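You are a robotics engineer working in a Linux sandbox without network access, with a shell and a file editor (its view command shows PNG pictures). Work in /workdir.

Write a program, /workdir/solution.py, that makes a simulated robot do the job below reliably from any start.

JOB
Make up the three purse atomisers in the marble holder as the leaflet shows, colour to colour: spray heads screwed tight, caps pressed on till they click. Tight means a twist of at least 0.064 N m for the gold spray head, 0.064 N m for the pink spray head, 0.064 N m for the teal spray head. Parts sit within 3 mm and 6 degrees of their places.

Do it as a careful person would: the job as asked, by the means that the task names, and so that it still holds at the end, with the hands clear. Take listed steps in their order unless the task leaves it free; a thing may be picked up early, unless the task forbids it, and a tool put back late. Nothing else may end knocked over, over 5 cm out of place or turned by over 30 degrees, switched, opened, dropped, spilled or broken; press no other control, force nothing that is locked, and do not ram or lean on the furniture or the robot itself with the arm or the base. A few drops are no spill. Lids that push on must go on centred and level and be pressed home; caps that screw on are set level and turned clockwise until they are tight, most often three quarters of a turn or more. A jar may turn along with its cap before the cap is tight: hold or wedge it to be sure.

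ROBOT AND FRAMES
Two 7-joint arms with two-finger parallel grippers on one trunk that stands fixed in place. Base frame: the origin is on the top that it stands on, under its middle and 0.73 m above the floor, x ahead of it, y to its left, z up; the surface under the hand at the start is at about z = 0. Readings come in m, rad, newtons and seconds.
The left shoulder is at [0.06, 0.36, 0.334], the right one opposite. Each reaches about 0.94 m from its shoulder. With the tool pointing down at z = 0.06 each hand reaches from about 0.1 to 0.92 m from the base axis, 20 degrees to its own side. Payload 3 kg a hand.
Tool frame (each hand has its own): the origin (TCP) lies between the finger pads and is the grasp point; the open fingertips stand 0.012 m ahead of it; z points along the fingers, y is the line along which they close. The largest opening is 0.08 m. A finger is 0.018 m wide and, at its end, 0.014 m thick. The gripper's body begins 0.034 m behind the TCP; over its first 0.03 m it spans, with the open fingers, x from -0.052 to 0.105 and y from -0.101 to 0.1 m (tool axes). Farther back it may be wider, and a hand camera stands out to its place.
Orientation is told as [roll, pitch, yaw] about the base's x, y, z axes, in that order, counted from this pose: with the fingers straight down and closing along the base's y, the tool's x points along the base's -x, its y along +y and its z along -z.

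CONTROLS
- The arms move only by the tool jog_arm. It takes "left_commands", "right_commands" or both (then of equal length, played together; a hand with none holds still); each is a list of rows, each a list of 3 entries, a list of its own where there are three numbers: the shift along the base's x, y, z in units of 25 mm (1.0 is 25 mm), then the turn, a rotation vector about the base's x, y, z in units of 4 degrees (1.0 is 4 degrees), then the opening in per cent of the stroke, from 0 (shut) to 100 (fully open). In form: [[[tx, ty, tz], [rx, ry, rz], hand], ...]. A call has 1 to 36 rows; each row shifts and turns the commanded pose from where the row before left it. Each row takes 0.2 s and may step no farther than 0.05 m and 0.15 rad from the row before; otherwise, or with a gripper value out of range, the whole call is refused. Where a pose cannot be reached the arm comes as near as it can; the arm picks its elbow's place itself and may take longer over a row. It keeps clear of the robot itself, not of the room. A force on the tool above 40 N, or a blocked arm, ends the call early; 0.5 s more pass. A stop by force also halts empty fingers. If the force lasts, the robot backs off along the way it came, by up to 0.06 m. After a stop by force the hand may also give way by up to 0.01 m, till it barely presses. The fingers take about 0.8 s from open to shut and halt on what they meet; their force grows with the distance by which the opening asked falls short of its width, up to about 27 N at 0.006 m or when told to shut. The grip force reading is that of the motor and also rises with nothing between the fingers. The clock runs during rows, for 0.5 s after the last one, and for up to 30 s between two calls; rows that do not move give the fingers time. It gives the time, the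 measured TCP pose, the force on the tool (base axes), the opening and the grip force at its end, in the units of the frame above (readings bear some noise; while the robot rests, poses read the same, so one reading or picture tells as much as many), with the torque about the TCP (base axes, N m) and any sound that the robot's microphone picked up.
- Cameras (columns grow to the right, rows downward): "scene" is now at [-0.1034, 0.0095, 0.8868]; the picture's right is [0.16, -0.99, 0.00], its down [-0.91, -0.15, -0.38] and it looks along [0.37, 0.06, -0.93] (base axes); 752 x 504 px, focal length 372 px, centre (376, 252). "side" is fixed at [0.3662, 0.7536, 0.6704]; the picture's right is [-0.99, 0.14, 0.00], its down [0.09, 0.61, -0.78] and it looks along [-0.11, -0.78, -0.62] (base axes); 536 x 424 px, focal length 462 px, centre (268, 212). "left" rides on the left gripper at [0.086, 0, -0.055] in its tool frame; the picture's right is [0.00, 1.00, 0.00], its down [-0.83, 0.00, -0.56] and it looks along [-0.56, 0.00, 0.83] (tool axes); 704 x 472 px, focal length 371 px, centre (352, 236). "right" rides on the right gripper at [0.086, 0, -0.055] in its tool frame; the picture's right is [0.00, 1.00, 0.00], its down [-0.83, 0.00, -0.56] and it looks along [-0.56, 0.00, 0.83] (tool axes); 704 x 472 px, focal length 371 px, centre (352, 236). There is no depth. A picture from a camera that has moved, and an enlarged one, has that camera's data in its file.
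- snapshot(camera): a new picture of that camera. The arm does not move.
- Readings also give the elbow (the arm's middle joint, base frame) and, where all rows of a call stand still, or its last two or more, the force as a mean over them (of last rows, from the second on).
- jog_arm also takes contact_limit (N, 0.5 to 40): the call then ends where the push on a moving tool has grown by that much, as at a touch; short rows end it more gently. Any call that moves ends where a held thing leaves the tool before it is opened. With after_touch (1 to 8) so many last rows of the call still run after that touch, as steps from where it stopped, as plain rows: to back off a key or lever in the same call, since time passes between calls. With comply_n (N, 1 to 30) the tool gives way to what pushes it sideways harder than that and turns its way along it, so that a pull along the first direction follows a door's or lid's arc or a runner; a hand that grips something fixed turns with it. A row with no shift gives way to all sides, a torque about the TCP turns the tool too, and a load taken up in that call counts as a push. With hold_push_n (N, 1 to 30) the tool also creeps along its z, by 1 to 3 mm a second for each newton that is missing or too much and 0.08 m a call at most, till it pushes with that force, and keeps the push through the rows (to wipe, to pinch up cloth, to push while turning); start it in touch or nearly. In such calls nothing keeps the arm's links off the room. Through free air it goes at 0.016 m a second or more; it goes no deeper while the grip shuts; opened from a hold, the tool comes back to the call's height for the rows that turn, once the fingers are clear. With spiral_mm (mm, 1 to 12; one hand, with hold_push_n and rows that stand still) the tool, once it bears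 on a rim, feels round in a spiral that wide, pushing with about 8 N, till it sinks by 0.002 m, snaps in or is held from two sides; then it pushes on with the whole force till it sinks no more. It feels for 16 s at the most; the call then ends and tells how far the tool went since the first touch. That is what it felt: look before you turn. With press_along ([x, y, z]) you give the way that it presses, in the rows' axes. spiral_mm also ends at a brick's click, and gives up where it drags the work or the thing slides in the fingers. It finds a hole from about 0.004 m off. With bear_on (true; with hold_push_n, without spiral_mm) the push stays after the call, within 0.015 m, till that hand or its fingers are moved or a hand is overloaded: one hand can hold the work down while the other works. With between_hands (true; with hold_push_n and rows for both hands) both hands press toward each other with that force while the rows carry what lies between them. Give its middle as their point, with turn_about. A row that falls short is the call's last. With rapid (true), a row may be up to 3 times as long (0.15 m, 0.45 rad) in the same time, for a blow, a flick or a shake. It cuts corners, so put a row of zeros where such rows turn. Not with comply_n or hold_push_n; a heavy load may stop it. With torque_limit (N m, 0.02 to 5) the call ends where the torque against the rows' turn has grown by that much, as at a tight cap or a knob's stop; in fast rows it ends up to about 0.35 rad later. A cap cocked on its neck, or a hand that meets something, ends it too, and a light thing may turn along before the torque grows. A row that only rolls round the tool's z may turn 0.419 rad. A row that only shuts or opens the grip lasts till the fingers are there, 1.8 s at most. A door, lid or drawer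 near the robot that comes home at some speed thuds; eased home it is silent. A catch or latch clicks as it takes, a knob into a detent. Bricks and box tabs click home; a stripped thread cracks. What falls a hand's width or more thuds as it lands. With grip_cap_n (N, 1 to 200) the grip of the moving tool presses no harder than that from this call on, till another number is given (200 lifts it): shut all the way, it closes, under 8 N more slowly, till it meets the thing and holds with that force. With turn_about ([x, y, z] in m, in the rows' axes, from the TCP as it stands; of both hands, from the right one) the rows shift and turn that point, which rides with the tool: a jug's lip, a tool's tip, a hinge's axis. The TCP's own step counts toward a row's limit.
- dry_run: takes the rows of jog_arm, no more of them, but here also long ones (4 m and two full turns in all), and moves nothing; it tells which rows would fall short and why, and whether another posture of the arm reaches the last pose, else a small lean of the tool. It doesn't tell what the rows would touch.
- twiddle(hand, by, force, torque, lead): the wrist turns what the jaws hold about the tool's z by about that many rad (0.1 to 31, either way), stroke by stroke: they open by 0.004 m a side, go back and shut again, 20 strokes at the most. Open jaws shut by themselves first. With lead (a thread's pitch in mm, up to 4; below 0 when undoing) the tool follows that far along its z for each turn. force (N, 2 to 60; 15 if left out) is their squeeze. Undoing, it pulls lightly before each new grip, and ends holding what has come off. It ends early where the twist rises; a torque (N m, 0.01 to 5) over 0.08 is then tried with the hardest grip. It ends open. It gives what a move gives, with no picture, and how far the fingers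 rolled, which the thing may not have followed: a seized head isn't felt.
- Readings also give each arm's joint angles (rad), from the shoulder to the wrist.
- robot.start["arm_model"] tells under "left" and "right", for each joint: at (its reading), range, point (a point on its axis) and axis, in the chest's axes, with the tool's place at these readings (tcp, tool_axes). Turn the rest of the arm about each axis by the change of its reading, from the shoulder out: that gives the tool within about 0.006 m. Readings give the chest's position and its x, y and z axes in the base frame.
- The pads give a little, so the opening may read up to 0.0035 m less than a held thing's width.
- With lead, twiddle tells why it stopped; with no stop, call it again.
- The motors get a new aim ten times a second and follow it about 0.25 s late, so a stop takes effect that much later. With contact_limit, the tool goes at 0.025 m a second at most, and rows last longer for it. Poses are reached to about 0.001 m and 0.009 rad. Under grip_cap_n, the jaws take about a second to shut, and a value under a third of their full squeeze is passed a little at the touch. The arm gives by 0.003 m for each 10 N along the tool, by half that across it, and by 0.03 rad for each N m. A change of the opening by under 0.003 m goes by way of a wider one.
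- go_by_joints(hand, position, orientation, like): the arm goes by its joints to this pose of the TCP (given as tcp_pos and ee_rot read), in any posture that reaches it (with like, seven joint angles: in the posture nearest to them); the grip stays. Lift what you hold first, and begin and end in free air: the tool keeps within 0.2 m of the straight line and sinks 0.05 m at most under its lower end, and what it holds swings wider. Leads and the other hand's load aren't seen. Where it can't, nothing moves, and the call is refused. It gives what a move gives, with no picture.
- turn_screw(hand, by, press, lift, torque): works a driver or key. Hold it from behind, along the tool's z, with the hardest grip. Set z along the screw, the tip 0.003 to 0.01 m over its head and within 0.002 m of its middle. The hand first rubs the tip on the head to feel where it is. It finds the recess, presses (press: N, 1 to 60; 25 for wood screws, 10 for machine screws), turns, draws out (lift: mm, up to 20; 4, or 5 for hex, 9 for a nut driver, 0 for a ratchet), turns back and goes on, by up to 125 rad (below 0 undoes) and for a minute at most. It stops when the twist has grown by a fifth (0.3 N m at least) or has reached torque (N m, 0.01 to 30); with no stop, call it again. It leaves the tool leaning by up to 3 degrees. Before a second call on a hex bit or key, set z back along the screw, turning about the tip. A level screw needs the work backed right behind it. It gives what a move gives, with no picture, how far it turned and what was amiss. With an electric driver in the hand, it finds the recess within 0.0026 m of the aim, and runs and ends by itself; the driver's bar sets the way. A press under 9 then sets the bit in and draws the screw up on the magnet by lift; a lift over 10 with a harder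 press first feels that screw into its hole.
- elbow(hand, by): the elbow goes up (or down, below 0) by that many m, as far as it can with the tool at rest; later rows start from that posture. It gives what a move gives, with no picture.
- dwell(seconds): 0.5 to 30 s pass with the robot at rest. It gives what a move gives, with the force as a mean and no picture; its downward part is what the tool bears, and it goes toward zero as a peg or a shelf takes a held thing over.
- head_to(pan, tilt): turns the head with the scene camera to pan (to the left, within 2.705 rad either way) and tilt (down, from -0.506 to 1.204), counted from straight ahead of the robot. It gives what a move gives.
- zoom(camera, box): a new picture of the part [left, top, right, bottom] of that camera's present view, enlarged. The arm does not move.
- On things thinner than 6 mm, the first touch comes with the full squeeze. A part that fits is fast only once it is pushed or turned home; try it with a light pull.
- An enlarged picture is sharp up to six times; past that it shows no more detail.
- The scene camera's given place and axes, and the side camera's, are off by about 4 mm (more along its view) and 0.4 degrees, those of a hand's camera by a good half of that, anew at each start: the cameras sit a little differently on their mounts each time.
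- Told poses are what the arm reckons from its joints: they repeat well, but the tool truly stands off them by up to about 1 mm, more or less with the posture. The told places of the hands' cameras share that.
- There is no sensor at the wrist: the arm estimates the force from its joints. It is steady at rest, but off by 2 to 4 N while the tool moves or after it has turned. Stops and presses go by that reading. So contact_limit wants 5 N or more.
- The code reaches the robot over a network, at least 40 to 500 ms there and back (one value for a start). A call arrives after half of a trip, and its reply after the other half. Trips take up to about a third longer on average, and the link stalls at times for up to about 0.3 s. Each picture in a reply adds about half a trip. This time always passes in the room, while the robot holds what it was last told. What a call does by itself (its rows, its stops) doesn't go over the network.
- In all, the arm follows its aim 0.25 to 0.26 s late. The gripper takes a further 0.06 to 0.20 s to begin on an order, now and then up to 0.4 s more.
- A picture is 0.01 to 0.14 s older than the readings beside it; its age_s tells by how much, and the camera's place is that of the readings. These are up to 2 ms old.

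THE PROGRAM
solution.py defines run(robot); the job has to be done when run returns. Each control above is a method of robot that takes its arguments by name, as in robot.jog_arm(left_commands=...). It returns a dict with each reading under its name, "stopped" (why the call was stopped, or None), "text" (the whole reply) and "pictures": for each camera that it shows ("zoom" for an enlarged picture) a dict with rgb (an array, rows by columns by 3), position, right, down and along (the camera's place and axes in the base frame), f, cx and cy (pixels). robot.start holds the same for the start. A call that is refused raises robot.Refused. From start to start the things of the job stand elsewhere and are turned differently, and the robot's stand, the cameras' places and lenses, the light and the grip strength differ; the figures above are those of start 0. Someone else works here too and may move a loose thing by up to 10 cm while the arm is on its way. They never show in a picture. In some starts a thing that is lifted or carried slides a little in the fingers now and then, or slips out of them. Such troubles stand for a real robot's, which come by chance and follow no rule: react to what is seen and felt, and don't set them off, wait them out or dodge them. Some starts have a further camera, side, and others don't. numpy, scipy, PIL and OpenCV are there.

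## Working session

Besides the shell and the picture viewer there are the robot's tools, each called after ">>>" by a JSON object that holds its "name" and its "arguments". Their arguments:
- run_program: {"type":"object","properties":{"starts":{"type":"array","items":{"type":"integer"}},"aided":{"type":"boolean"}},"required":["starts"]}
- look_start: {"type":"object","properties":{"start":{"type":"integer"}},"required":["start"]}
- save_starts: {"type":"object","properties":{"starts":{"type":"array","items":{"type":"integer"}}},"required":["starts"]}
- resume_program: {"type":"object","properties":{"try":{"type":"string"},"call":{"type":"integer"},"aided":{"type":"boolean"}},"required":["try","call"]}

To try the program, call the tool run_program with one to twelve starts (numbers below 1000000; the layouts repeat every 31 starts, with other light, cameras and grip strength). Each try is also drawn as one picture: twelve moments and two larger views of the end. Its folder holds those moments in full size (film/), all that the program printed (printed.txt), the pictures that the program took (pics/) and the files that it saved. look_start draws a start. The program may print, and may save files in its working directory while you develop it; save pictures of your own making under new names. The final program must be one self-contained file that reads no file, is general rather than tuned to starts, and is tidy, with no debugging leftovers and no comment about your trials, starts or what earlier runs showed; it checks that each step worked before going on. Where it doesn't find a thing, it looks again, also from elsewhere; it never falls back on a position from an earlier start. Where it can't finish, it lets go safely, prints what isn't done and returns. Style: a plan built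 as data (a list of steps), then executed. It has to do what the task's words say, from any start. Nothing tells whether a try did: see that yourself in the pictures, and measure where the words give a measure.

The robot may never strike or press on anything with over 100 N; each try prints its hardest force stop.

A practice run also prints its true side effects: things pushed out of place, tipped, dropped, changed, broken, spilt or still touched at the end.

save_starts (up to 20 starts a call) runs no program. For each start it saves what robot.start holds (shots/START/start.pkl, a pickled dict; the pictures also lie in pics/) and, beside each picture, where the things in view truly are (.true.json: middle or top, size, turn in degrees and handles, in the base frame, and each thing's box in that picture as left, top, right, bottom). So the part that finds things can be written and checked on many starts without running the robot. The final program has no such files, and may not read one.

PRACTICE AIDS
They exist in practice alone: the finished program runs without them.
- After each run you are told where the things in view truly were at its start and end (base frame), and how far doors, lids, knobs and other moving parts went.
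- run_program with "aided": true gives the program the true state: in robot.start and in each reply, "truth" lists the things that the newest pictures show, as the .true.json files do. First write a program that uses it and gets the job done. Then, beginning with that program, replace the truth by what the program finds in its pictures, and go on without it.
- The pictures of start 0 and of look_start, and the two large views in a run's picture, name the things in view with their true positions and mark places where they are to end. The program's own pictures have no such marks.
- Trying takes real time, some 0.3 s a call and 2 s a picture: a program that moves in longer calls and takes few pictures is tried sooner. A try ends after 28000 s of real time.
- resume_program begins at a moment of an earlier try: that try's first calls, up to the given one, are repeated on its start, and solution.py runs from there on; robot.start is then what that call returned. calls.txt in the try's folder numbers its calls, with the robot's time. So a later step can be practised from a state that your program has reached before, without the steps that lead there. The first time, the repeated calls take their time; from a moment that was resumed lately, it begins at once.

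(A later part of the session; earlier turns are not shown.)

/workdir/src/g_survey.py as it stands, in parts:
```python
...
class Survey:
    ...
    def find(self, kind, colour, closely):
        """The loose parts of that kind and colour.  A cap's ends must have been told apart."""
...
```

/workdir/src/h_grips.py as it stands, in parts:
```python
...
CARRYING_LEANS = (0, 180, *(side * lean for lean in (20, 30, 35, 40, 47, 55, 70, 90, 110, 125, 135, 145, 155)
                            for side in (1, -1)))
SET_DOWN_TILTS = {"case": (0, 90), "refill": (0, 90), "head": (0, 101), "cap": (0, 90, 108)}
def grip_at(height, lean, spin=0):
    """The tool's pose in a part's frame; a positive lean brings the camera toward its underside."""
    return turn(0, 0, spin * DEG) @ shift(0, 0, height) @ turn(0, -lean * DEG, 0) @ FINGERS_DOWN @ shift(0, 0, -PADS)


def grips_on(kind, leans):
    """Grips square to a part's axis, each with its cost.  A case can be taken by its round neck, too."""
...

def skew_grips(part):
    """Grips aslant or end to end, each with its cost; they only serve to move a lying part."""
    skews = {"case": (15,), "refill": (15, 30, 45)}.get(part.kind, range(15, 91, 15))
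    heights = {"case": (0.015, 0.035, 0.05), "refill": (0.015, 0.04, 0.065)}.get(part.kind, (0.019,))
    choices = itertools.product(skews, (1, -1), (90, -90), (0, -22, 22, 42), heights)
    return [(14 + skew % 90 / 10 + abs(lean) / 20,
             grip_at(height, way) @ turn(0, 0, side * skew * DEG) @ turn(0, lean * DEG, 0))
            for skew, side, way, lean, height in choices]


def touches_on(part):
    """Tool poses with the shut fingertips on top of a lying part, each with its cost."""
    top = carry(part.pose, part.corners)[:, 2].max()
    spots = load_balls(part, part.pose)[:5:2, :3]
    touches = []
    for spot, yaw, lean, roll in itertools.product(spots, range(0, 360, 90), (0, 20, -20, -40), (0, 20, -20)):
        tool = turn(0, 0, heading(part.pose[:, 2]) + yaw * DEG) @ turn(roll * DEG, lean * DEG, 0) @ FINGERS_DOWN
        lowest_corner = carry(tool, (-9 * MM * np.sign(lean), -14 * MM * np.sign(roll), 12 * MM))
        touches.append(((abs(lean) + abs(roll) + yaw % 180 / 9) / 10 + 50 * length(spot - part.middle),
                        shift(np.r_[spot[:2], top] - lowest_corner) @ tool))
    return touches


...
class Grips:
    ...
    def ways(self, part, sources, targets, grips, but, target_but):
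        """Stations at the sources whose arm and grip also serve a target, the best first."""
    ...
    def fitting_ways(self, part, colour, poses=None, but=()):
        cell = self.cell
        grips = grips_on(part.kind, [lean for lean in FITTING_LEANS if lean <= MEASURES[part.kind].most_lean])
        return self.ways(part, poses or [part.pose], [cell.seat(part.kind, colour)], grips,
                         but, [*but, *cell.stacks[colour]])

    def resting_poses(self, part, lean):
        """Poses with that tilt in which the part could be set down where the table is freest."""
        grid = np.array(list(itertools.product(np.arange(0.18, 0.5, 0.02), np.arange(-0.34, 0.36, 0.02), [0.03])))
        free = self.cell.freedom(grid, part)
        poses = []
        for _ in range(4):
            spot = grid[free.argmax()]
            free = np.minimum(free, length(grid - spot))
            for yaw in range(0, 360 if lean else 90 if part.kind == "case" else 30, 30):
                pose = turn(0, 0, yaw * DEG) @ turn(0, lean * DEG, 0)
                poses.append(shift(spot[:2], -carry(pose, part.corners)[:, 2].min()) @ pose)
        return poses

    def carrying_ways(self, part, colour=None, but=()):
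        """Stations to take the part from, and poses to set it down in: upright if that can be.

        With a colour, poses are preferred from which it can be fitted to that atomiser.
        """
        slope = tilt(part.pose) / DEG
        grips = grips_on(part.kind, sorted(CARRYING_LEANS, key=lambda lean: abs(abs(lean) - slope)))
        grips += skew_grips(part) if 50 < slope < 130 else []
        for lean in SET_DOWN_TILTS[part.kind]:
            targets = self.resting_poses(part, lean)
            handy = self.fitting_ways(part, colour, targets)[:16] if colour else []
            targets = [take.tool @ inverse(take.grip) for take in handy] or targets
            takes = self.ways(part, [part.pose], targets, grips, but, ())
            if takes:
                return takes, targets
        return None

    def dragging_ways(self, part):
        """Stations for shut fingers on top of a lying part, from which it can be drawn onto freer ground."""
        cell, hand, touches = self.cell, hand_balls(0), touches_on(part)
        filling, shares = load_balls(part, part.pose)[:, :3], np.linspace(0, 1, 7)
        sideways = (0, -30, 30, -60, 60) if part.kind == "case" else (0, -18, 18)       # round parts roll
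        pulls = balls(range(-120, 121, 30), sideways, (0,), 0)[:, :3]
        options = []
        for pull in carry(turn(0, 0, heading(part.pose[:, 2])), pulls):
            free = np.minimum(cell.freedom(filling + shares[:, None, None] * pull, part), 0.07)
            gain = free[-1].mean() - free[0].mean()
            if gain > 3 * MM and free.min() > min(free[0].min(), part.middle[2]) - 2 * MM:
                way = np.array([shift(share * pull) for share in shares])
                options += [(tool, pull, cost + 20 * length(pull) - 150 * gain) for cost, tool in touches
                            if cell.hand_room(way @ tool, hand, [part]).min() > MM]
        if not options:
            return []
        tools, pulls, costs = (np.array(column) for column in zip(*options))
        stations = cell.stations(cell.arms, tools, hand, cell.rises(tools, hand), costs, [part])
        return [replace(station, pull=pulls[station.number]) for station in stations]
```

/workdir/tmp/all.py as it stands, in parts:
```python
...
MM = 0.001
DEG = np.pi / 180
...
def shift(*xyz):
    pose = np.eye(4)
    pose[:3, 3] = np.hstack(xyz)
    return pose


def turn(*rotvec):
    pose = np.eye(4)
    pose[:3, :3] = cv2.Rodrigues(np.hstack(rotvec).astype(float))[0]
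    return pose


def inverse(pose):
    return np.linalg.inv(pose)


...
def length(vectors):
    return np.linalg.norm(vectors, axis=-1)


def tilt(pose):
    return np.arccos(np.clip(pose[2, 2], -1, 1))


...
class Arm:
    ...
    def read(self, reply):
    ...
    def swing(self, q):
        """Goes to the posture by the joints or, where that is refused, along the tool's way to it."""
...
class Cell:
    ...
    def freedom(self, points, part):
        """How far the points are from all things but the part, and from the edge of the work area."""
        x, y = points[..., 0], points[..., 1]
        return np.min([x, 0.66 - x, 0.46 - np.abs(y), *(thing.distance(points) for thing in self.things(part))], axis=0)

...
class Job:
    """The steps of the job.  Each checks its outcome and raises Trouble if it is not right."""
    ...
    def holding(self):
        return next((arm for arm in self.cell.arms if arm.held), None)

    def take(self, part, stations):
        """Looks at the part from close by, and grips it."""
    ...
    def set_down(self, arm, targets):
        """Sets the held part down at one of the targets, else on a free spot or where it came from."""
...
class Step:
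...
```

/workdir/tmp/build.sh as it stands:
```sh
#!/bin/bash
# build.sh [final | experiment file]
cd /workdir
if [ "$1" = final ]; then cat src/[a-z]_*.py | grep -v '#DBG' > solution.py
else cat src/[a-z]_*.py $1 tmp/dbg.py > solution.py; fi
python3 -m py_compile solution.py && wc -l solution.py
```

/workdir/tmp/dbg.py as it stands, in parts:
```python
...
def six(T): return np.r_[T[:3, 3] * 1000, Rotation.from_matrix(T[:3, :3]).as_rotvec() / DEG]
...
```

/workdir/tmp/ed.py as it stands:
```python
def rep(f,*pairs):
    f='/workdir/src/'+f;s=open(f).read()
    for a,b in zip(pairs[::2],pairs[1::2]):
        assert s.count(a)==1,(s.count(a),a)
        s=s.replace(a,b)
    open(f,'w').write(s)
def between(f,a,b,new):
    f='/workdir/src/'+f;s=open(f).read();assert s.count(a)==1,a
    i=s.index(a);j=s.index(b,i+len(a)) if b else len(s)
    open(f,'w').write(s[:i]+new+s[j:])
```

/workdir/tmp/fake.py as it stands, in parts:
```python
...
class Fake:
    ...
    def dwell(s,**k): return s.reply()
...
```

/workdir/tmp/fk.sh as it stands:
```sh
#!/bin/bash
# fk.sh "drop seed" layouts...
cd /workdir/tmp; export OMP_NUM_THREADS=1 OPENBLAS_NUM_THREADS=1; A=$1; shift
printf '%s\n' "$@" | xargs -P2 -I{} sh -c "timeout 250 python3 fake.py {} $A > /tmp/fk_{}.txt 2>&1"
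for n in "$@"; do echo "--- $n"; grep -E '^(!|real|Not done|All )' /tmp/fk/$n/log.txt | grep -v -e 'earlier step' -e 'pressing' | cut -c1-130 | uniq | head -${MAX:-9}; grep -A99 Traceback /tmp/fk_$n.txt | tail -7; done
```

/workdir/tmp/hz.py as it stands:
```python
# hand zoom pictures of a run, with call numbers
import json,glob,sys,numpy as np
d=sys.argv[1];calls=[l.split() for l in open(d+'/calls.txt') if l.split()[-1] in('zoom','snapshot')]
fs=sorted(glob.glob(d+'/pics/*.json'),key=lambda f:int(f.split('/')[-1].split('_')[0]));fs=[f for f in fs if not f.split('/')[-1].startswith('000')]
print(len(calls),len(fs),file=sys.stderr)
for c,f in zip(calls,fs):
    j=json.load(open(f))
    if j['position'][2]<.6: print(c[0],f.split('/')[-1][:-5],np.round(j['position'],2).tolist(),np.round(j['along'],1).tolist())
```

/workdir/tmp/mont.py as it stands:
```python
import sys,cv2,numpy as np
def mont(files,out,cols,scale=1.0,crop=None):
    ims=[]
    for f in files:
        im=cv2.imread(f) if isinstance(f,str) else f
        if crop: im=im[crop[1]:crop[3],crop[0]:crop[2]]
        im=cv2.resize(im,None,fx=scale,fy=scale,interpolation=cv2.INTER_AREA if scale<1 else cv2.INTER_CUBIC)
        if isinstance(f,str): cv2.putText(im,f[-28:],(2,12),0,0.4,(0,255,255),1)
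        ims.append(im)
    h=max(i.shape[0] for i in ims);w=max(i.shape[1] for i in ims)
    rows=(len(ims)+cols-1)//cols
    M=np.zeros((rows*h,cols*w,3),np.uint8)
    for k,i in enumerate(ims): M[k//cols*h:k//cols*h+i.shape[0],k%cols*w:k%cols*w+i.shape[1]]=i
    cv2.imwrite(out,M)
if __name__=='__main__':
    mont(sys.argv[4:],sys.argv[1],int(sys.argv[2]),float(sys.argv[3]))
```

View /tmp/a.png

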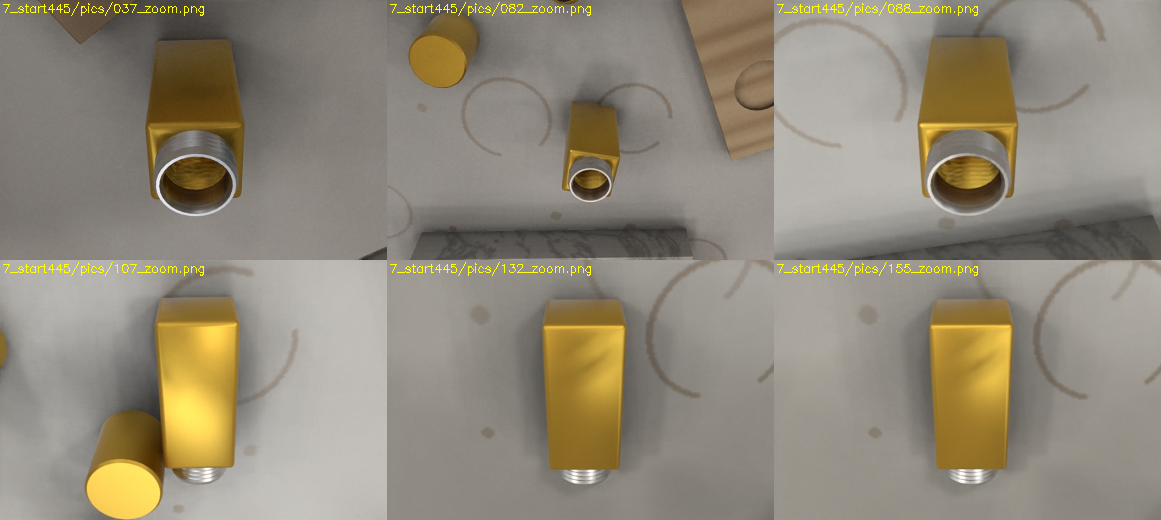

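```bash
cd /workdir; sed -n '30,82p' runs/027_start445/calls.txt | awk '{printf "%s %s %s; ",$1,$2,substr($4,1,3)}'; echo; sed -n '383,398p' runs/027_start412/calls.txt | awk '{printf "%s %s %s; ",$1,$2,substr($4,1,3)}'; P=runs/027_start412/pics; python3 tmp/mont.py /tmp/a.png 3 0.6 $P/435_zoom.png $P/467_zoom.png $P/470_zoom.png $P/478_zoom.png $P/486_zoom.png $P/493_zoom.png
```

```text
30 59.6 zoo; 31 61.4 jog; 32 62.9 jog; 33 66.6 jog; 34 68.1 jog; 35 70.7 jog; 36 73.3 go_; 37 75.9 go_; 38 76.2 dry; 39 79.3 go_; 40 79.5 dry; 41 82.5 go_; 42 82.8 dry; 43 86.0 go_; 44 89.2 go_; 45 89.4 zoo; 46 89.8 zoo; 47 90.1 zoo; 48 90.5 zoo; 49 96.9 zoo; 50 97.2 zoo; 51 97.5 zoo; 52 97.9 zoo; 53 106.3 go_; 54 106.5 dry; 55 111.6 jog; 56 115.4 jog; 57 116.8 jog; 58 118.8 jog; 59 121.9 go_; 60 122.1 zoo; 61 122.5 zoo; 62 122.8 zoo; 63 123.1 zoo; 64 136.3 go_; 65 136.5 dry; 66 136.7 zoo; 67 142.1 go_; 68 145.2 go_; 69 145.4 dry; 70 146.5 jog; 71 146.7 zoo; 72 148.5 jog; 73 150.1 jog; 74 151.6 jog; 75 155.4 jog; 76 156.7 jog; 77 159.3 jog; 78 160.7 jog; 79 164.5 go_; 80 164.8 zoo; 81 165.2 zoo; 82 165.6 zoo; 
383 969.1 zoo; 384 970.8 jog; 385 972.4 jog; 386 973.9 jog; 387 980.1 jog; 388 986.0 jog; 389 989.6 jog; 390 992.0 go_; 391 994.5 go_; 392 994.7 dry; 393 1000.7 jog; 394 1004.4 jog; 395 1005.8 jog; 396 1008.5 jog; 397 1011.3 go_; 398 1014.6 go_; 
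```

View /tmp/a.png

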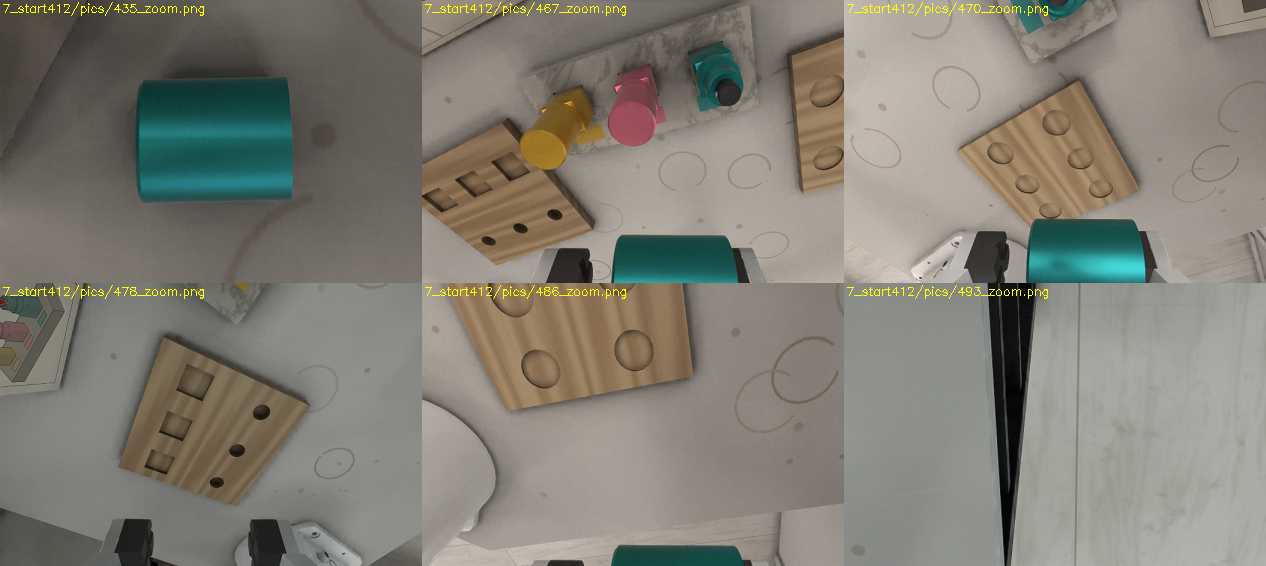

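```bash
cd /workdir/tmp; python3 - <<'E'
from ed import *
between('h_grips.py','def skew_grips','def touches_on','''def skew_grips(kind):
    """Grips aslant or end to end, each with its cost; they only serve to move a lying part."""
    skews = {"case": (15,), "refill": (15, 30, 45), "head": range(15, 91, 15), "cap": (15, 30, 45, 60, 90)}[kind]
    heights = {"case": (0.015, 0.035, 0.05), "refill": (0.015, 0.04, 0.065)}.get(kind, (0.019,))
    grips = []
    for skew, side, way, lean, height in itertools.product(skews, (1, -1), (90, -90), (0, -22, 22, 42), heights):
        grip = grip_at(height, way) @ turn(0, 0, side * skew * DEG) @ turn(0, lean * DEG, 0)
        if kind == "cap" and skew == 90:        # on the rim, since a pad would jam in the hollow
            grip = grip @ shift(side * 9 * MM, 0, 0)
        grips.append((14 + skew % 90 / 10 + abs(lean) / 20, grip))
    return grips


''')
between('h_grips.py','    def carrying_ways','    def dragging_ways','''    def handy_poses(self, part, colour, poses):
        """The best of the poses from which the part can be fitted or, failing that, stood up."""
        takes = self.fitting_ways(part, colour, poses)
        if not takes and tilt(poses[0]) > 45 * DEG:
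            takes = self.ways(part, poses, self.resting_poses(part, 0), grips_on(part.kind, (70, 55, -70)), (), ())
        return [take.tool @ inverse(take.grip) for take in takes[:16]]

    def carrying_ways(self, part, colour=None, but=()):
        """Stations to take the part from, and poses to set it down in: upright if that can be.

        With a colour, poses are preferred from which it can go on to that atomiser.
        """
        slope = tilt(part.pose) / DEG
        grips = grips_on(part.kind, sorted(CARRYING_LEANS, key=lambda lean: abs(abs(lean) - slope)))
        grips += skew_grips(part.kind) if 50 < slope < 130 else []
        free = [self.resting_poses(part, lean) for lean in SET_DOWN_TILTS[part.kind]]
        handy = (self.handy_poses(part, colour, poses) for poses in free if colour)
        for targets in itertools.chain(handy, free):
            takes = self.ways(part, [part.pose], targets, grips, but, ())
            if takes:
                return takes, targets
        return None

''')
rep('h_grips.py','''could be set down where the table is freest."""''','''could be set down elsewhere, where the table is freest."""''',
'''        free = self.cell.freedom(grid, part)
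''','''        free = np.minimum(self.cell.freedom(grid, part), length(grid - part.middle))
''')
E
cat > x23.py <<'E'
def exp(job, k):
    g = job.grips
    part = job.survey.find("cap", "teal", False)[0]
    skew = (90, 90, 90, 60, 90, 45, 90, 30)[k]
    grips = [(c, G) for c, G in skew_grips("cap") if abs(abs(G[2, 1]) - np.sin(skew * DEG)) < 0.01]
    if k in (2, 4, 6): grips = [(c, G) for c, G in grips if c > (14.5 if k < 6 else 16)]
    targets = g.resting_poses(part, 90)
    takes = g.ways(part, [part.pose], targets, grips, (), ())
    job.take(part, takes); print("! skew", skew, job.holding().opening); job.set_down(job.holding(), targets)
def make_plan():
    return [Step("look over the table", Job.look_over_table)] + [Step("x", exp, (k,), k + 1) for k in range(8)]
ATTEMPTS = 2
E
./build.sh; ./fk.sh "0 0" 9 20;  ./build.sh tmp/x23.py
```

```text
1883 solution.py
--- 9
! moving teal cap 90 to 90 lean -69
! barred left [ 455.89 -339.95   17.2    65.96    0.02 -167.44] [ 1.35  0.95 -0.28  1.25 -0.68  0.79 -1.49]
All three atomisers are made up.
real 50 cpu 47
--- 20
! moving gold case 90 to 0 lean 70
All three atomisers are made up.
real 43 cpu 41
1895 solution.py
```

>>> {"name": "run_program", "arguments": {"starts": [412,445], "aided": true}}

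```text
start 412: the program ran to its end; ended at 552 s after 246 calls; force stops 0; side effects: none; picture: runs/028_start412/film.png
truly, at the start (base frame, m): marble holder middle [0.364, -0.013, 0.015], turned -94.0 degrees; gold atomiser case middle [0.132, 0.001, 0.035], turned -52.0 degrees; perfume refill middle [0.243, 0.262, 0.046], turned -84.0 degrees; pink atomiser case middle [0.183, -0.107, 0.035], turned 79.0 degrees; perfume refill middle [0.248, 0.206, 0.046], turned -84.0 degrees; teal atomiser case middle [0.148, 0.234, 0.035], turned 179.0 degrees; perfume refill middle [0.253, 0.15, 0.046], turned -84.0 degrees; gold spray head middle [0.305, -0.414, 0.022], turned -59.0 degrees; gold atomiser cap middle [0.368, -0.349, 0.019], turned 20.0 degrees; pink spray head middle [0.247, 0.035, 0.022], turned 47.0 degrees; pink atomiser cap middle [0.274, -0.106, 0.019], turned -41.0 degrees; teal spray head middle [0.226, -0.384, 0.022], turned 52.0 degrees; teal atomiser cap middle [0.515, -0.225, 0.015], turned -149.0 degrees; purse spray leaflet middle [0.56, 0.035, 0.133], turned -88.0 degrees; refill board middle [0.288, 0.21, 0.008], turned -84.0 degrees
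truly, at the end (base frame, m): marble holder middle [0.364, -0.013, 0.015], turned -94.0 degrees; gold atomiser case middle [0.132, 0.001, 0.035], turned -52.0 degrees; perfume refill middle [0.243, 0.262, 0.046], turned -84.0 degrees; pink atomiser case middle [0.183, -0.107, 0.035], turned 79.0 degrees; perfume refill middle [0.248, 0.206, 0.046], turned -84.0 degrees; teal atomiser case middle [0.148, 0.234, 0.035], turned 179.0 degrees; perfume refill middle [0.253, 0.15, 0.046], turned -84.0 degrees; gold spray head middle [0.305, -0.414, 0.022], turned -59.0 degrees; gold atomiser cap middle [0.368, -0.349, 0.019], turned 20.0 degrees; pink spray head middle [0.247, 0.035, 0.022], turned 47.0 degrees; pink atomiser cap middle [0.274, -0.106, 0.019], turned -41.0 degrees; teal spray head middle [0.226, -0.384, 0.022], turned 52.0 degrees; teal atomiser cap middle [0.438, -0.172, 0.015], turned -91.0 degrees
! 14 look over the table the holder is not where it was seen
! 48 x the fingers did not close on the cap
! look at [ 0.48 -0.28  0.01] True
! skew 90 0.0366
! skew 90 0.0366
! skew 90 0.0369
! skew 60 0.0456
! look at [ 0.43 -0.16  0.01] True
! skew 90 0.0366
! look at [ 0.24 -0.03  0.01] True
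! skew 45 0.0459
! look at [ 0.4  -0.17  0.01] True
! skew 90 0.0366
! skew 30 0.0285
All three atomisers are made up.
real 723 cpu 129

start 445: the program ran to its end; ended at 485 s after 213 calls; force stops 0; side effects: none; picture: runs/028_start445/film.png
truly, at the start (base frame, m): marble holder middle [0.162, 0.051, 0.015], turned -109.0 degrees; gold atomiser case middle [0.398, 0.395, 0.035], turned 56.0 degrees; perfume refill middle [0.295, 0.324, 0.046], turned -88.0 degrees; pink atomiser case middle [0.424, 0.072, 0.035], turned -147.0 degrees; perfume refill middle [0.297, 0.268, 0.046], turned -88.0 degrees; teal atomiser case middle [0.284, 0.421, 0.035], turned 176.0 degrees; perfume refill middle [0.299, 0.212, 0.046], turned -88.0 degrees; gold spray head middle [0.372, -0.039, 0.022], turned 162.0 degrees; gold atomiser cap middle [0.358, 0.037, 0.019], turned 88.0 degrees; pink spray head middle [0.178, -0.25, 0.022], turned -99.0 degrees; pink atomiser cap middle [0.183, -0.168, 0.019], turned 11.0 degrees; teal spray head middle [0.382, -0.306, 0.022], turned 93.0 degrees; teal atomiser cap middle [0.444, -0.207, 0.015], turned -83.0 degrees; purse spray leaflet middle [0.596, 0.005, 0.133], turned -97.0 degrees; refill board middle [0.337, 0.27, 0.008], turned -88.0 degrees; cap board middle [0.318, -0.178, 0.006], turned -86.0 degrees
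truly, at the end (base frame, m): marble holder middle [0.162, 0.051, 0.015], turned -109.0 degrees; gold atomiser case middle [0.398, 0.395, 0.035], turned 56.0 degrees; perfume refill middle [0.295, 0.324, 0.046], turned -88.0 degrees; pink atomiser case middle [0.424, 0.072, 0.035], turned -147.0 degrees; perfume refill middle [0.297, 0.268, 0.046], turned -88.0 degrees; teal atomiser case middle [0.284, 0.421, 0.035], turned 176.0 degrees; perfume refill middle [0.299, 0.212, 0.046], turned -88.0 degrees; gold spray head middle [0.372, -0.039, 0.022], turned 162.0 degrees; gold atomiser cap middle [0.358, 0.037, 0.019], turned 88.0 degrees; pink spray head middle [0.178, -0.25, 0.022], turned -99.0 degrees; pink atomiser cap middle [0.183, -0.168, 0.019], turned 11.0 degrees; teal spray head middle [0.382, -0.306, 0.022], turned 93.0 degrees; teal atomiser cap middle [0.287, -0.329, 0.015], turned 89.0 degrees
! skew 90 0.0366
! look at [ 0.27 -0.    0.01] True
! skew 90 0.0366
! skew 90 0.0366
! look at [0.31 0.11 0.01] True
! skew 60 0.0454
! skew 90 0.0366
! look at [0.31 0.12 0.01] True
! skew 45 0.0454
! skew 90 0.0366
! look at [ 0.27 -0.    0.01] True
! skew 30 0.0286
All three atomisers are made up.
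real 649 cpu 114
```

```bash
cd /workdir; grep -E "^calib" runs/028_start412/log.txt | cut -c1-150; grep -B5 -A0 "! 48" runs/028_start412/log.txt | cut -c1-200; grep "teal cap at" runs/028_start412/log.txt | head -4;  python3 tmp/hz.py runs/028_start412 2>/dev/null | head -6; F=$(python3 tmp/hz.py runs/028_start412 2>/dev/null | head -3 | awk '{print "runs/028_start412/pics/"$2".png"}'); G=$(python3 tmp/hz.py runs/023_start161 2>/dev/null | head -3 | awk '{print "runs/023_start161/pics/"$2".png"}'); python3 tmp/mont.py /tmp/a.png 3 0.55 $F $G
```

```text
calib left [-4.13  0.08  0.01 -0.02  0.22  0.3 ] [ 3.    2.31  3.22 -0.07 -0.32 -0.15] [1.   0.53 1.  ]
calib left [-2.91  0.19  0.   -0.04 -0.01  0.32] [ 1.93  1.81  2.92 -0.07  0.05 -0.01] [1. 1. 1.]
calib right [ 0.2   0.13 -0.02 -0.09 -0.02 -0.05] [ 1.26  1.96 -7.01  0.27 -0.19 -0.16] [1.   0.99 1.  ]
calib scene [-1.35  1.02 -3.37  0.09 -0.1  -0.35] [np.float64(1.0)]
== x 40
take right [ -3.     9.    19.    69.28 -69.28 -69.28] 1.0
   teal cap at [ 514.8 -224.5   15. ] tilt 90.0 | err [-0.2  0.5  0. ] true tilt 90 yaw -149.0
    #47 t94.8 jog_arm r {'contact_limit': 8} p[ 506.4 -229.    17.2] F[0.6, -0.8, 0.2] M[-0.05, 0.16, 0.08] o48.0 g0.1 
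    #48 t96.3 jog_arm r {'grip_cap_n': 200} p[ 506.4 -229.    17.3] F[0.9, -0.8, 0.0] M[-0.03, 0.2, 0.05] o0.0 g18.2 
! 48 x the fingers did not close on the cap
  0.83 teal cap at [ 514.5 -224.7   15. ] tilt 90.0 | err [-0.5  0.3 -0. ] true tilt 90 yaw -149.0
   teal cap at [ 514.8 -224.5   15. ] tilt 90.0 | err [-0.2  0.5  0. ] true tilt 90 yaw -149.0
  0.80 teal cap at [ 483.5 -284.3   15. ] tilt 90.0 | err [ 0.5  0.7 -0. ] true tilt 90 yaw -54.0
  0.96 teal cap at [ 483.2 -285.1   15. ] tilt 90.0 | err [ 0.2 -0.1 -0. ] true tilt 90 yaw -54.0
10 013_zoom [0.28, -0.04, 0.19] [0.5, 0.2, -0.8]
12 015_zoom [0.37, 0.07, 0.19] [-0.1, -0.6, -0.8]
14 018_zoom [0.44, -0.06, 0.19] [-0.5, 0.3, -0.8]
20 026_zoom [0.28, -0.04, 0.19] [0.5, 0.2, -0.8]
22 029_zoom [0.37, 0.07, 0.19] [-0.1, -0.6, -0.8]
24 031_zoom [0.44, -0.06, 0.19] [-0.5, 0.3, -0.8]
```

View /tmp/a.png

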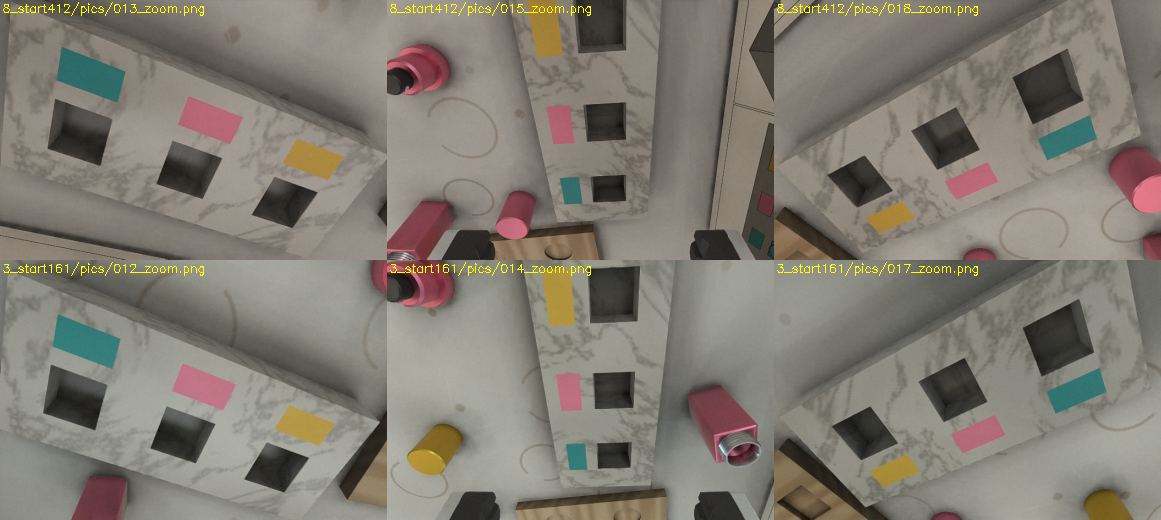

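```bash
cd /workdir; for f in 015 029; do cat runs/028_start412/pics/${f}_zoom.json | tr -d ' \n'; echo; done;  cat runs/023_start161/pics/014_zoom.json | tr -d ' \n'; echo; cat > tmp/x22.py <<'E'
def exp(job):
    arm = job.cell.arms[0]
    for d in (2, -2, -2, 2):
        q = arm.q.copy(); q[6] += d; arm.swing(q); a = arm.pose
        arm.read(job.robot.dwell(seconds=0.5)); b = arm.pose
        arm.read(job.robot.dwell(seconds=0.5))
        print("!", six(inverse(a) @ b), six(inverse(b) @ arm.pose))
def make_plan(): return [Step("x", exp)]
Job.clear_hands = lambda s: None
E
tmp/build.sh tmp/x22.py
```

```text
{"position":[0.3739,0.0682,0.1932],"right":[0.992,-0.1266,0.0004],"down":[-0.1049,-0.8193,0.5638],"along":[-0.0711,-0.5593,-0.8259],"f":459.7,"cx":383.0,"cy":292.5,"age_s":0.02}
{"position":[0.3737,0.0679,0.1929],"right":[0.9924,-0.1232,-0.0028],"down":[-0.1005,-0.8226,0.5598],"along":[-0.0714,-0.5552,-0.8287],"f":459.7,"cx":381.7,"cy":292.5,"age_s":0.015}
{"position":[0.35,0.0814,0.1929],"right":[0.9905,-0.1374,-0.0021],"down":[-0.1127,-0.8206,0.5603],"along":[-0.0788,-0.5547,-0.8283],"f":461.4,"cx":380.6,"cy":293.5,"age_s":0.035}
1892 solution.py
```

>>> {"name": "resume_program", "arguments": {"try": "028_start412", "call": 47, "aided": true}}

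```text
start 412: the program ran to its end; ended at 121 s after 15 calls; force stops 0; side effects: none; picture: runs/029_start412/film.png
truly, at the start (base frame, m): marble holder middle [0.364, -0.013, 0.015], turned -94.0 degrees; gold atomiser case middle [0.132, 0.001, 0.035], turned -52.0 degrees; perfume refill middle [0.243, 0.262, 0.046], turned -84.0 degrees; pink atomiser case middle [0.183, -0.107, 0.035], turned 79.0 degrees; perfume refill middle [0.248, 0.206, 0.046], turned -84.0 degrees; teal atomiser case middle [0.148, 0.234, 0.035], turned 179.0 degrees; perfume refill middle [0.253, 0.15, 0.046], turned -84.0 degrees; gold spray head middle [0.305, -0.414, 0.022], turned -59.0 degrees; gold atomiser cap middle [0.368, -0.349, 0.019], turned 20.0 degrees; pink spray head middle [0.247, 0.035, 0.022], turned 47.0 degrees; pink atomiser cap middle [0.274, -0.106, 0.019], turned -41.0 degrees; teal spray head middle [0.226, -0.384, 0.022], turned 52.0 degrees; teal atomiser cap middle [0.515, -0.225, 0.015], turned -149.0 degrees; purse spray leaflet middle [0.56, 0.035, 0.133], turned -88.0 degrees; refill board middle [0.288, 0.21, 0.008], turned -84.0 degrees
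truly, at the end (base frame, m): marble holder middle [0.364, -0.013, 0.015], turned -94.0 degrees; gold atomiser case middle [0.132, 0.001, 0.035], turned -52.0 degrees; perfume refill middle [0.243, 0.262, 0.046], turned -84.0 degrees; pink atomiser case middle [0.183, -0.107, 0.035], turned 79.0 degrees; perfume refill middle [0.248, 0.206, 0.046], turned -84.0 degrees; teal atomiser case middle [0.148, 0.234, 0.035], turned 179.0 degrees; perfume refill middle [0.253, 0.15, 0.046], turned -84.0 degrees; gold spray head middle [0.305, -0.414, 0.022], turned -59.0 degrees; gold atomiser cap middle [0.368, -0.349, 0.019], turned 20.0 degrees; pink spray head middle [0.247, 0.035, 0.022], turned 47.0 degrees; pink atomiser cap middle [0.274, -0.106, 0.019], turned -41.0 degrees; teal spray head middle [0.226, -0.384, 0.022], turned 52.0 degrees; teal atomiser cap middle [0.483, -0.285, 0.015], turned -54.0 degrees; cap board middle [0.259, -0.235, 0.006], turned -90.0 degrees; purse spray leaflet middle [0.56, 0.035, 0.133], turned -88.0 degrees
! [ 0.07 -0.07 -0.01  0.   -0.01  0.06] [-0. -0.  0.  0.  0. -0.]
! [ 0.    0.    0.    0.02  0.06 -0.11] [ 0.  0.  0. -0.  0. -0.]
! [-0.09  0.02  0.1  -0.   -0.01 -0.06] [ 0. -0.  0. -0. -0.  0.]
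! [-0.06 -0.13 -0.01 -0.01  0.    0.06] [-0.  0.  0. -0. -0. -0.]
All three atomisers are made up.
real 27 cpu 0
```

```bash
cd /workdir; ls; ls src tmp; wc -l src/*; cat tmp/build.sh; grep -n "def calibrate_hand" -A60 src/*.py | head -120
```

```text
__pycache__
pics
runs
shots
solution.py
src
start0
tmp
src:
a_head.py
b_shapes.py
c_views.py
d_find.py
e_arm.py
f_cell.py
g_survey.py
h_grips.py
i_job.py

tmp:
a.png
a.txt
all.py
b.png
b.txt
bound.pkl
build.sh
dbg.py
dims.py
ed.py
fake.py
final_v1.py
fk.sh
hz.py
kin.py
lib.py
mont.py
obst.py
pk.py
plot.py
r2.py
rect.py
t1.py
t10.py
t11.py
t12.py
t13.py
t14.py
t15.py
t16.py
t17.py
t2.py
t20.py
t21.py
t3.py
t4.py
t5.py
t6.py
t7.py
t8.py
t9.py
x1.py
x2.py
x20.py
x21.py
x22.py
x23.py
x3.py
x4.py
   87 src/a_head.py
  143 src/b_shapes.py
  189 src/c_views.py
  248 src/d_find.py
  239 src/e_arm.py
  231 src/f_cell.py
  164 src/g_survey.py
  180 src/h_grips.py
  344 src/i_job.py
 1825 total
#!/bin/bash
# build.sh [final | experiment file]
cd /workdir
if [ "$1" = final ]; then cat src/[a-z]_*.py | grep -v '#DBG' > solution.py
else cat src/[a-z]_*.py $1 tmp/dbg.py > solution.py; fi
python3 -m py_compile solution.py && wc -l solution.py
src/g_survey.py:56:    def calibrate_hand(self, arm):
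src/g_survey.py-57-        """Finds the hand camera's mount and the holder's pose from views with the wrist rolled."""
src/g_survey.py-58-        cell, holder = self.cell, self.cell.holder
src/g_survey.py-59-        rolls = (arm.chain.low[6] + arm.chain.high[6]) / 2 + np.array([2.0, 0, -2.0])
src/g_survey.py-60-        hand = swept(hand_balls(STROKE), np.arange(0, 6.2, 0.4))
src/g_survey.py-61-        offsets = np.array(list(itertools.product((0, -0.04, 0.04), (0, -0.04, 0.04), (0, 0.04, 0.08))))
src/g_survey.py-62-        tools = np.array([shift(holder.middle + offset + 0.125 * UP) @ FINGERS_DOWN for offset in offsets])
src/g_survey.py-63-        stations = cell.stations([arm], tools, hand, 0, 10 * length(offsets))
src/g_survey.py-64-        views = []
src/g_survey.py-65-        for roll in rolls:
src/g_survey.py-66-            if not stations or not cell.travel(arm, np.r_[stations[0].above[:6], roll]):
src/g_survey.py-67-                raise Trouble(f"the {arm.side} hand cannot look at the holder")
src/g_survey.py-68-            views.append(arm.look(carry(holder.pose, oblong(0, -4, 180, 80, 30))))
src/g_survey.py-69-        arm.white = white_of(np.vstack([view.rgb for view in views]))
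src/g_survey.py-70-        for view in views:
src/g_survey.py-71-            view.white = arm.white
src/g_survey.py-72-        x, shares = fit_from_afar(
src/g_survey.py-73-            holder.shape, views,
src/g_survey.py-74-            lambda x: [inverse(view.told @ nudge(x[6:])) @ holder.pose @ nudge(x[:6]) for view in views],
src/g_survey.py-75-            (*FLAT, *[3 * MM] * 3, *[0.3 * DEG] * 3))
src/g_survey.py-76-        print("calib", arm.side, six(nudge(x[:6])), six(nudge(x[6:])), np.round(shares, 2))  #DBG
src/g_survey.py-77-        if min(shares) < 0.6:
src/g_survey.py-78-            raise Trouble("the holder is not where it was seen")
src/g_survey.py-79-        holder.pose, arm.mount = holder.pose @ nudge(x[:6]), nudge(x[6:])
src/g_survey.py-80-        compare(holder)  #DBG
src/g_survey.py-81-        cell.park(arm)
src/g_survey.py-82-
src/g_survey.py-83-    def calibrate(self):
src/g_survey.py-84-        for arm in self.cell.arms:
src/g_survey.py-85-            if not self.cell.leaflet and arm.pose[0, 3] > 0.35:
src/g_survey.py-86-                arm.jog(raised(arm.pose, 0.04))
src/g_survey.py-87-                arm.jog(shift(min(0.5 - arm.pose[0, 3], 0), 0, 0.42 - arm.pose[2, 3]) @ arm.pose, 0.04)
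src/g_survey.py-88-        self.find_furnishings(2)
src/g_survey.py-89-        for arm in self.cell.arms:
src/g_survey.py-90-            self.calibrate_hand(arm)
src/g_survey.py-91-        holder = self.cell.holder
src/g_survey.py-92-        flat = self.lens.pixels(carry(holder.pose, holder.corners))
src/g_survey.py-93-        picture = self.robot.zoom(camera="scene", box=box_round(flat, self.lens.size, 6))["pictures"]["zoom"]
src/g_survey.py-94-        view = View(picture, white=self.view.white)
src/g_survey.py-95-        x, shares = fit_from_afar(holder.shape, [view], lambda x: [inverse(view.told @ nudge(x)) @ holder.pose],
src/g_survey.py-96-                                  (4 * MM, 4 * MM, 8 * MM, *[0.4 * DEG] * 3))
src/g_survey.py-97-        print("calib scene", six(nudge(x)), shares)  #DBG
src/g_survey.py-98-        if shares[0] < 0.5:
src/g_survey.py-99-            raise Trouble("the holder is not where it was seen")
src/g_survey.py-100-        self.mount, self.calibrated = nudge(x), True
src/g_survey.py-101-
src/g_survey.py-102-    def missing(self):
src/g_survey.py-103-        cell = self.cell
src/g_survey.py-104-        wanted = [part_key(kind, colour) for kind in KINDS for colour in COLOURS]
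src/g_survey.py-105-        for part in cell.loose + cell.fitted() + cell.carried():
src/g_survey.py-106-            wanted.remove((part.kind, part.colour))
src/g_survey.py-107-        return wanted
src/g_survey.py-108-
src/g_survey.py-109-    def add_parts(self, view, maps):
src/g_survey.py-110-        cell = self.cell
src/g_survey.py-111-        labels = Thing("labels", None, cell.holder.pose,
src/g_survey.py-112-                       [Block(None, (x - 14, x + 14), (-31, -17), (29, 30)) for x, _ in SOCKETS.values()])
src/g_survey.py-113-        drawings = Thing("drawings", None, cell.leaflet.pose,
src/g_survey.py-114-                         [Block(None, (-205, 205), (0, 1), (25, 290), frame=SHEET)])
src/g_survey.py-115-        known = [labels, drawings, *cell.fitted(), *cell.loose, *cell.carried()]
src/g_survey.py-116-        cell.loose += find_parts(view, maps, self.missing(), known, [cell.holder, *cell.boards])
```

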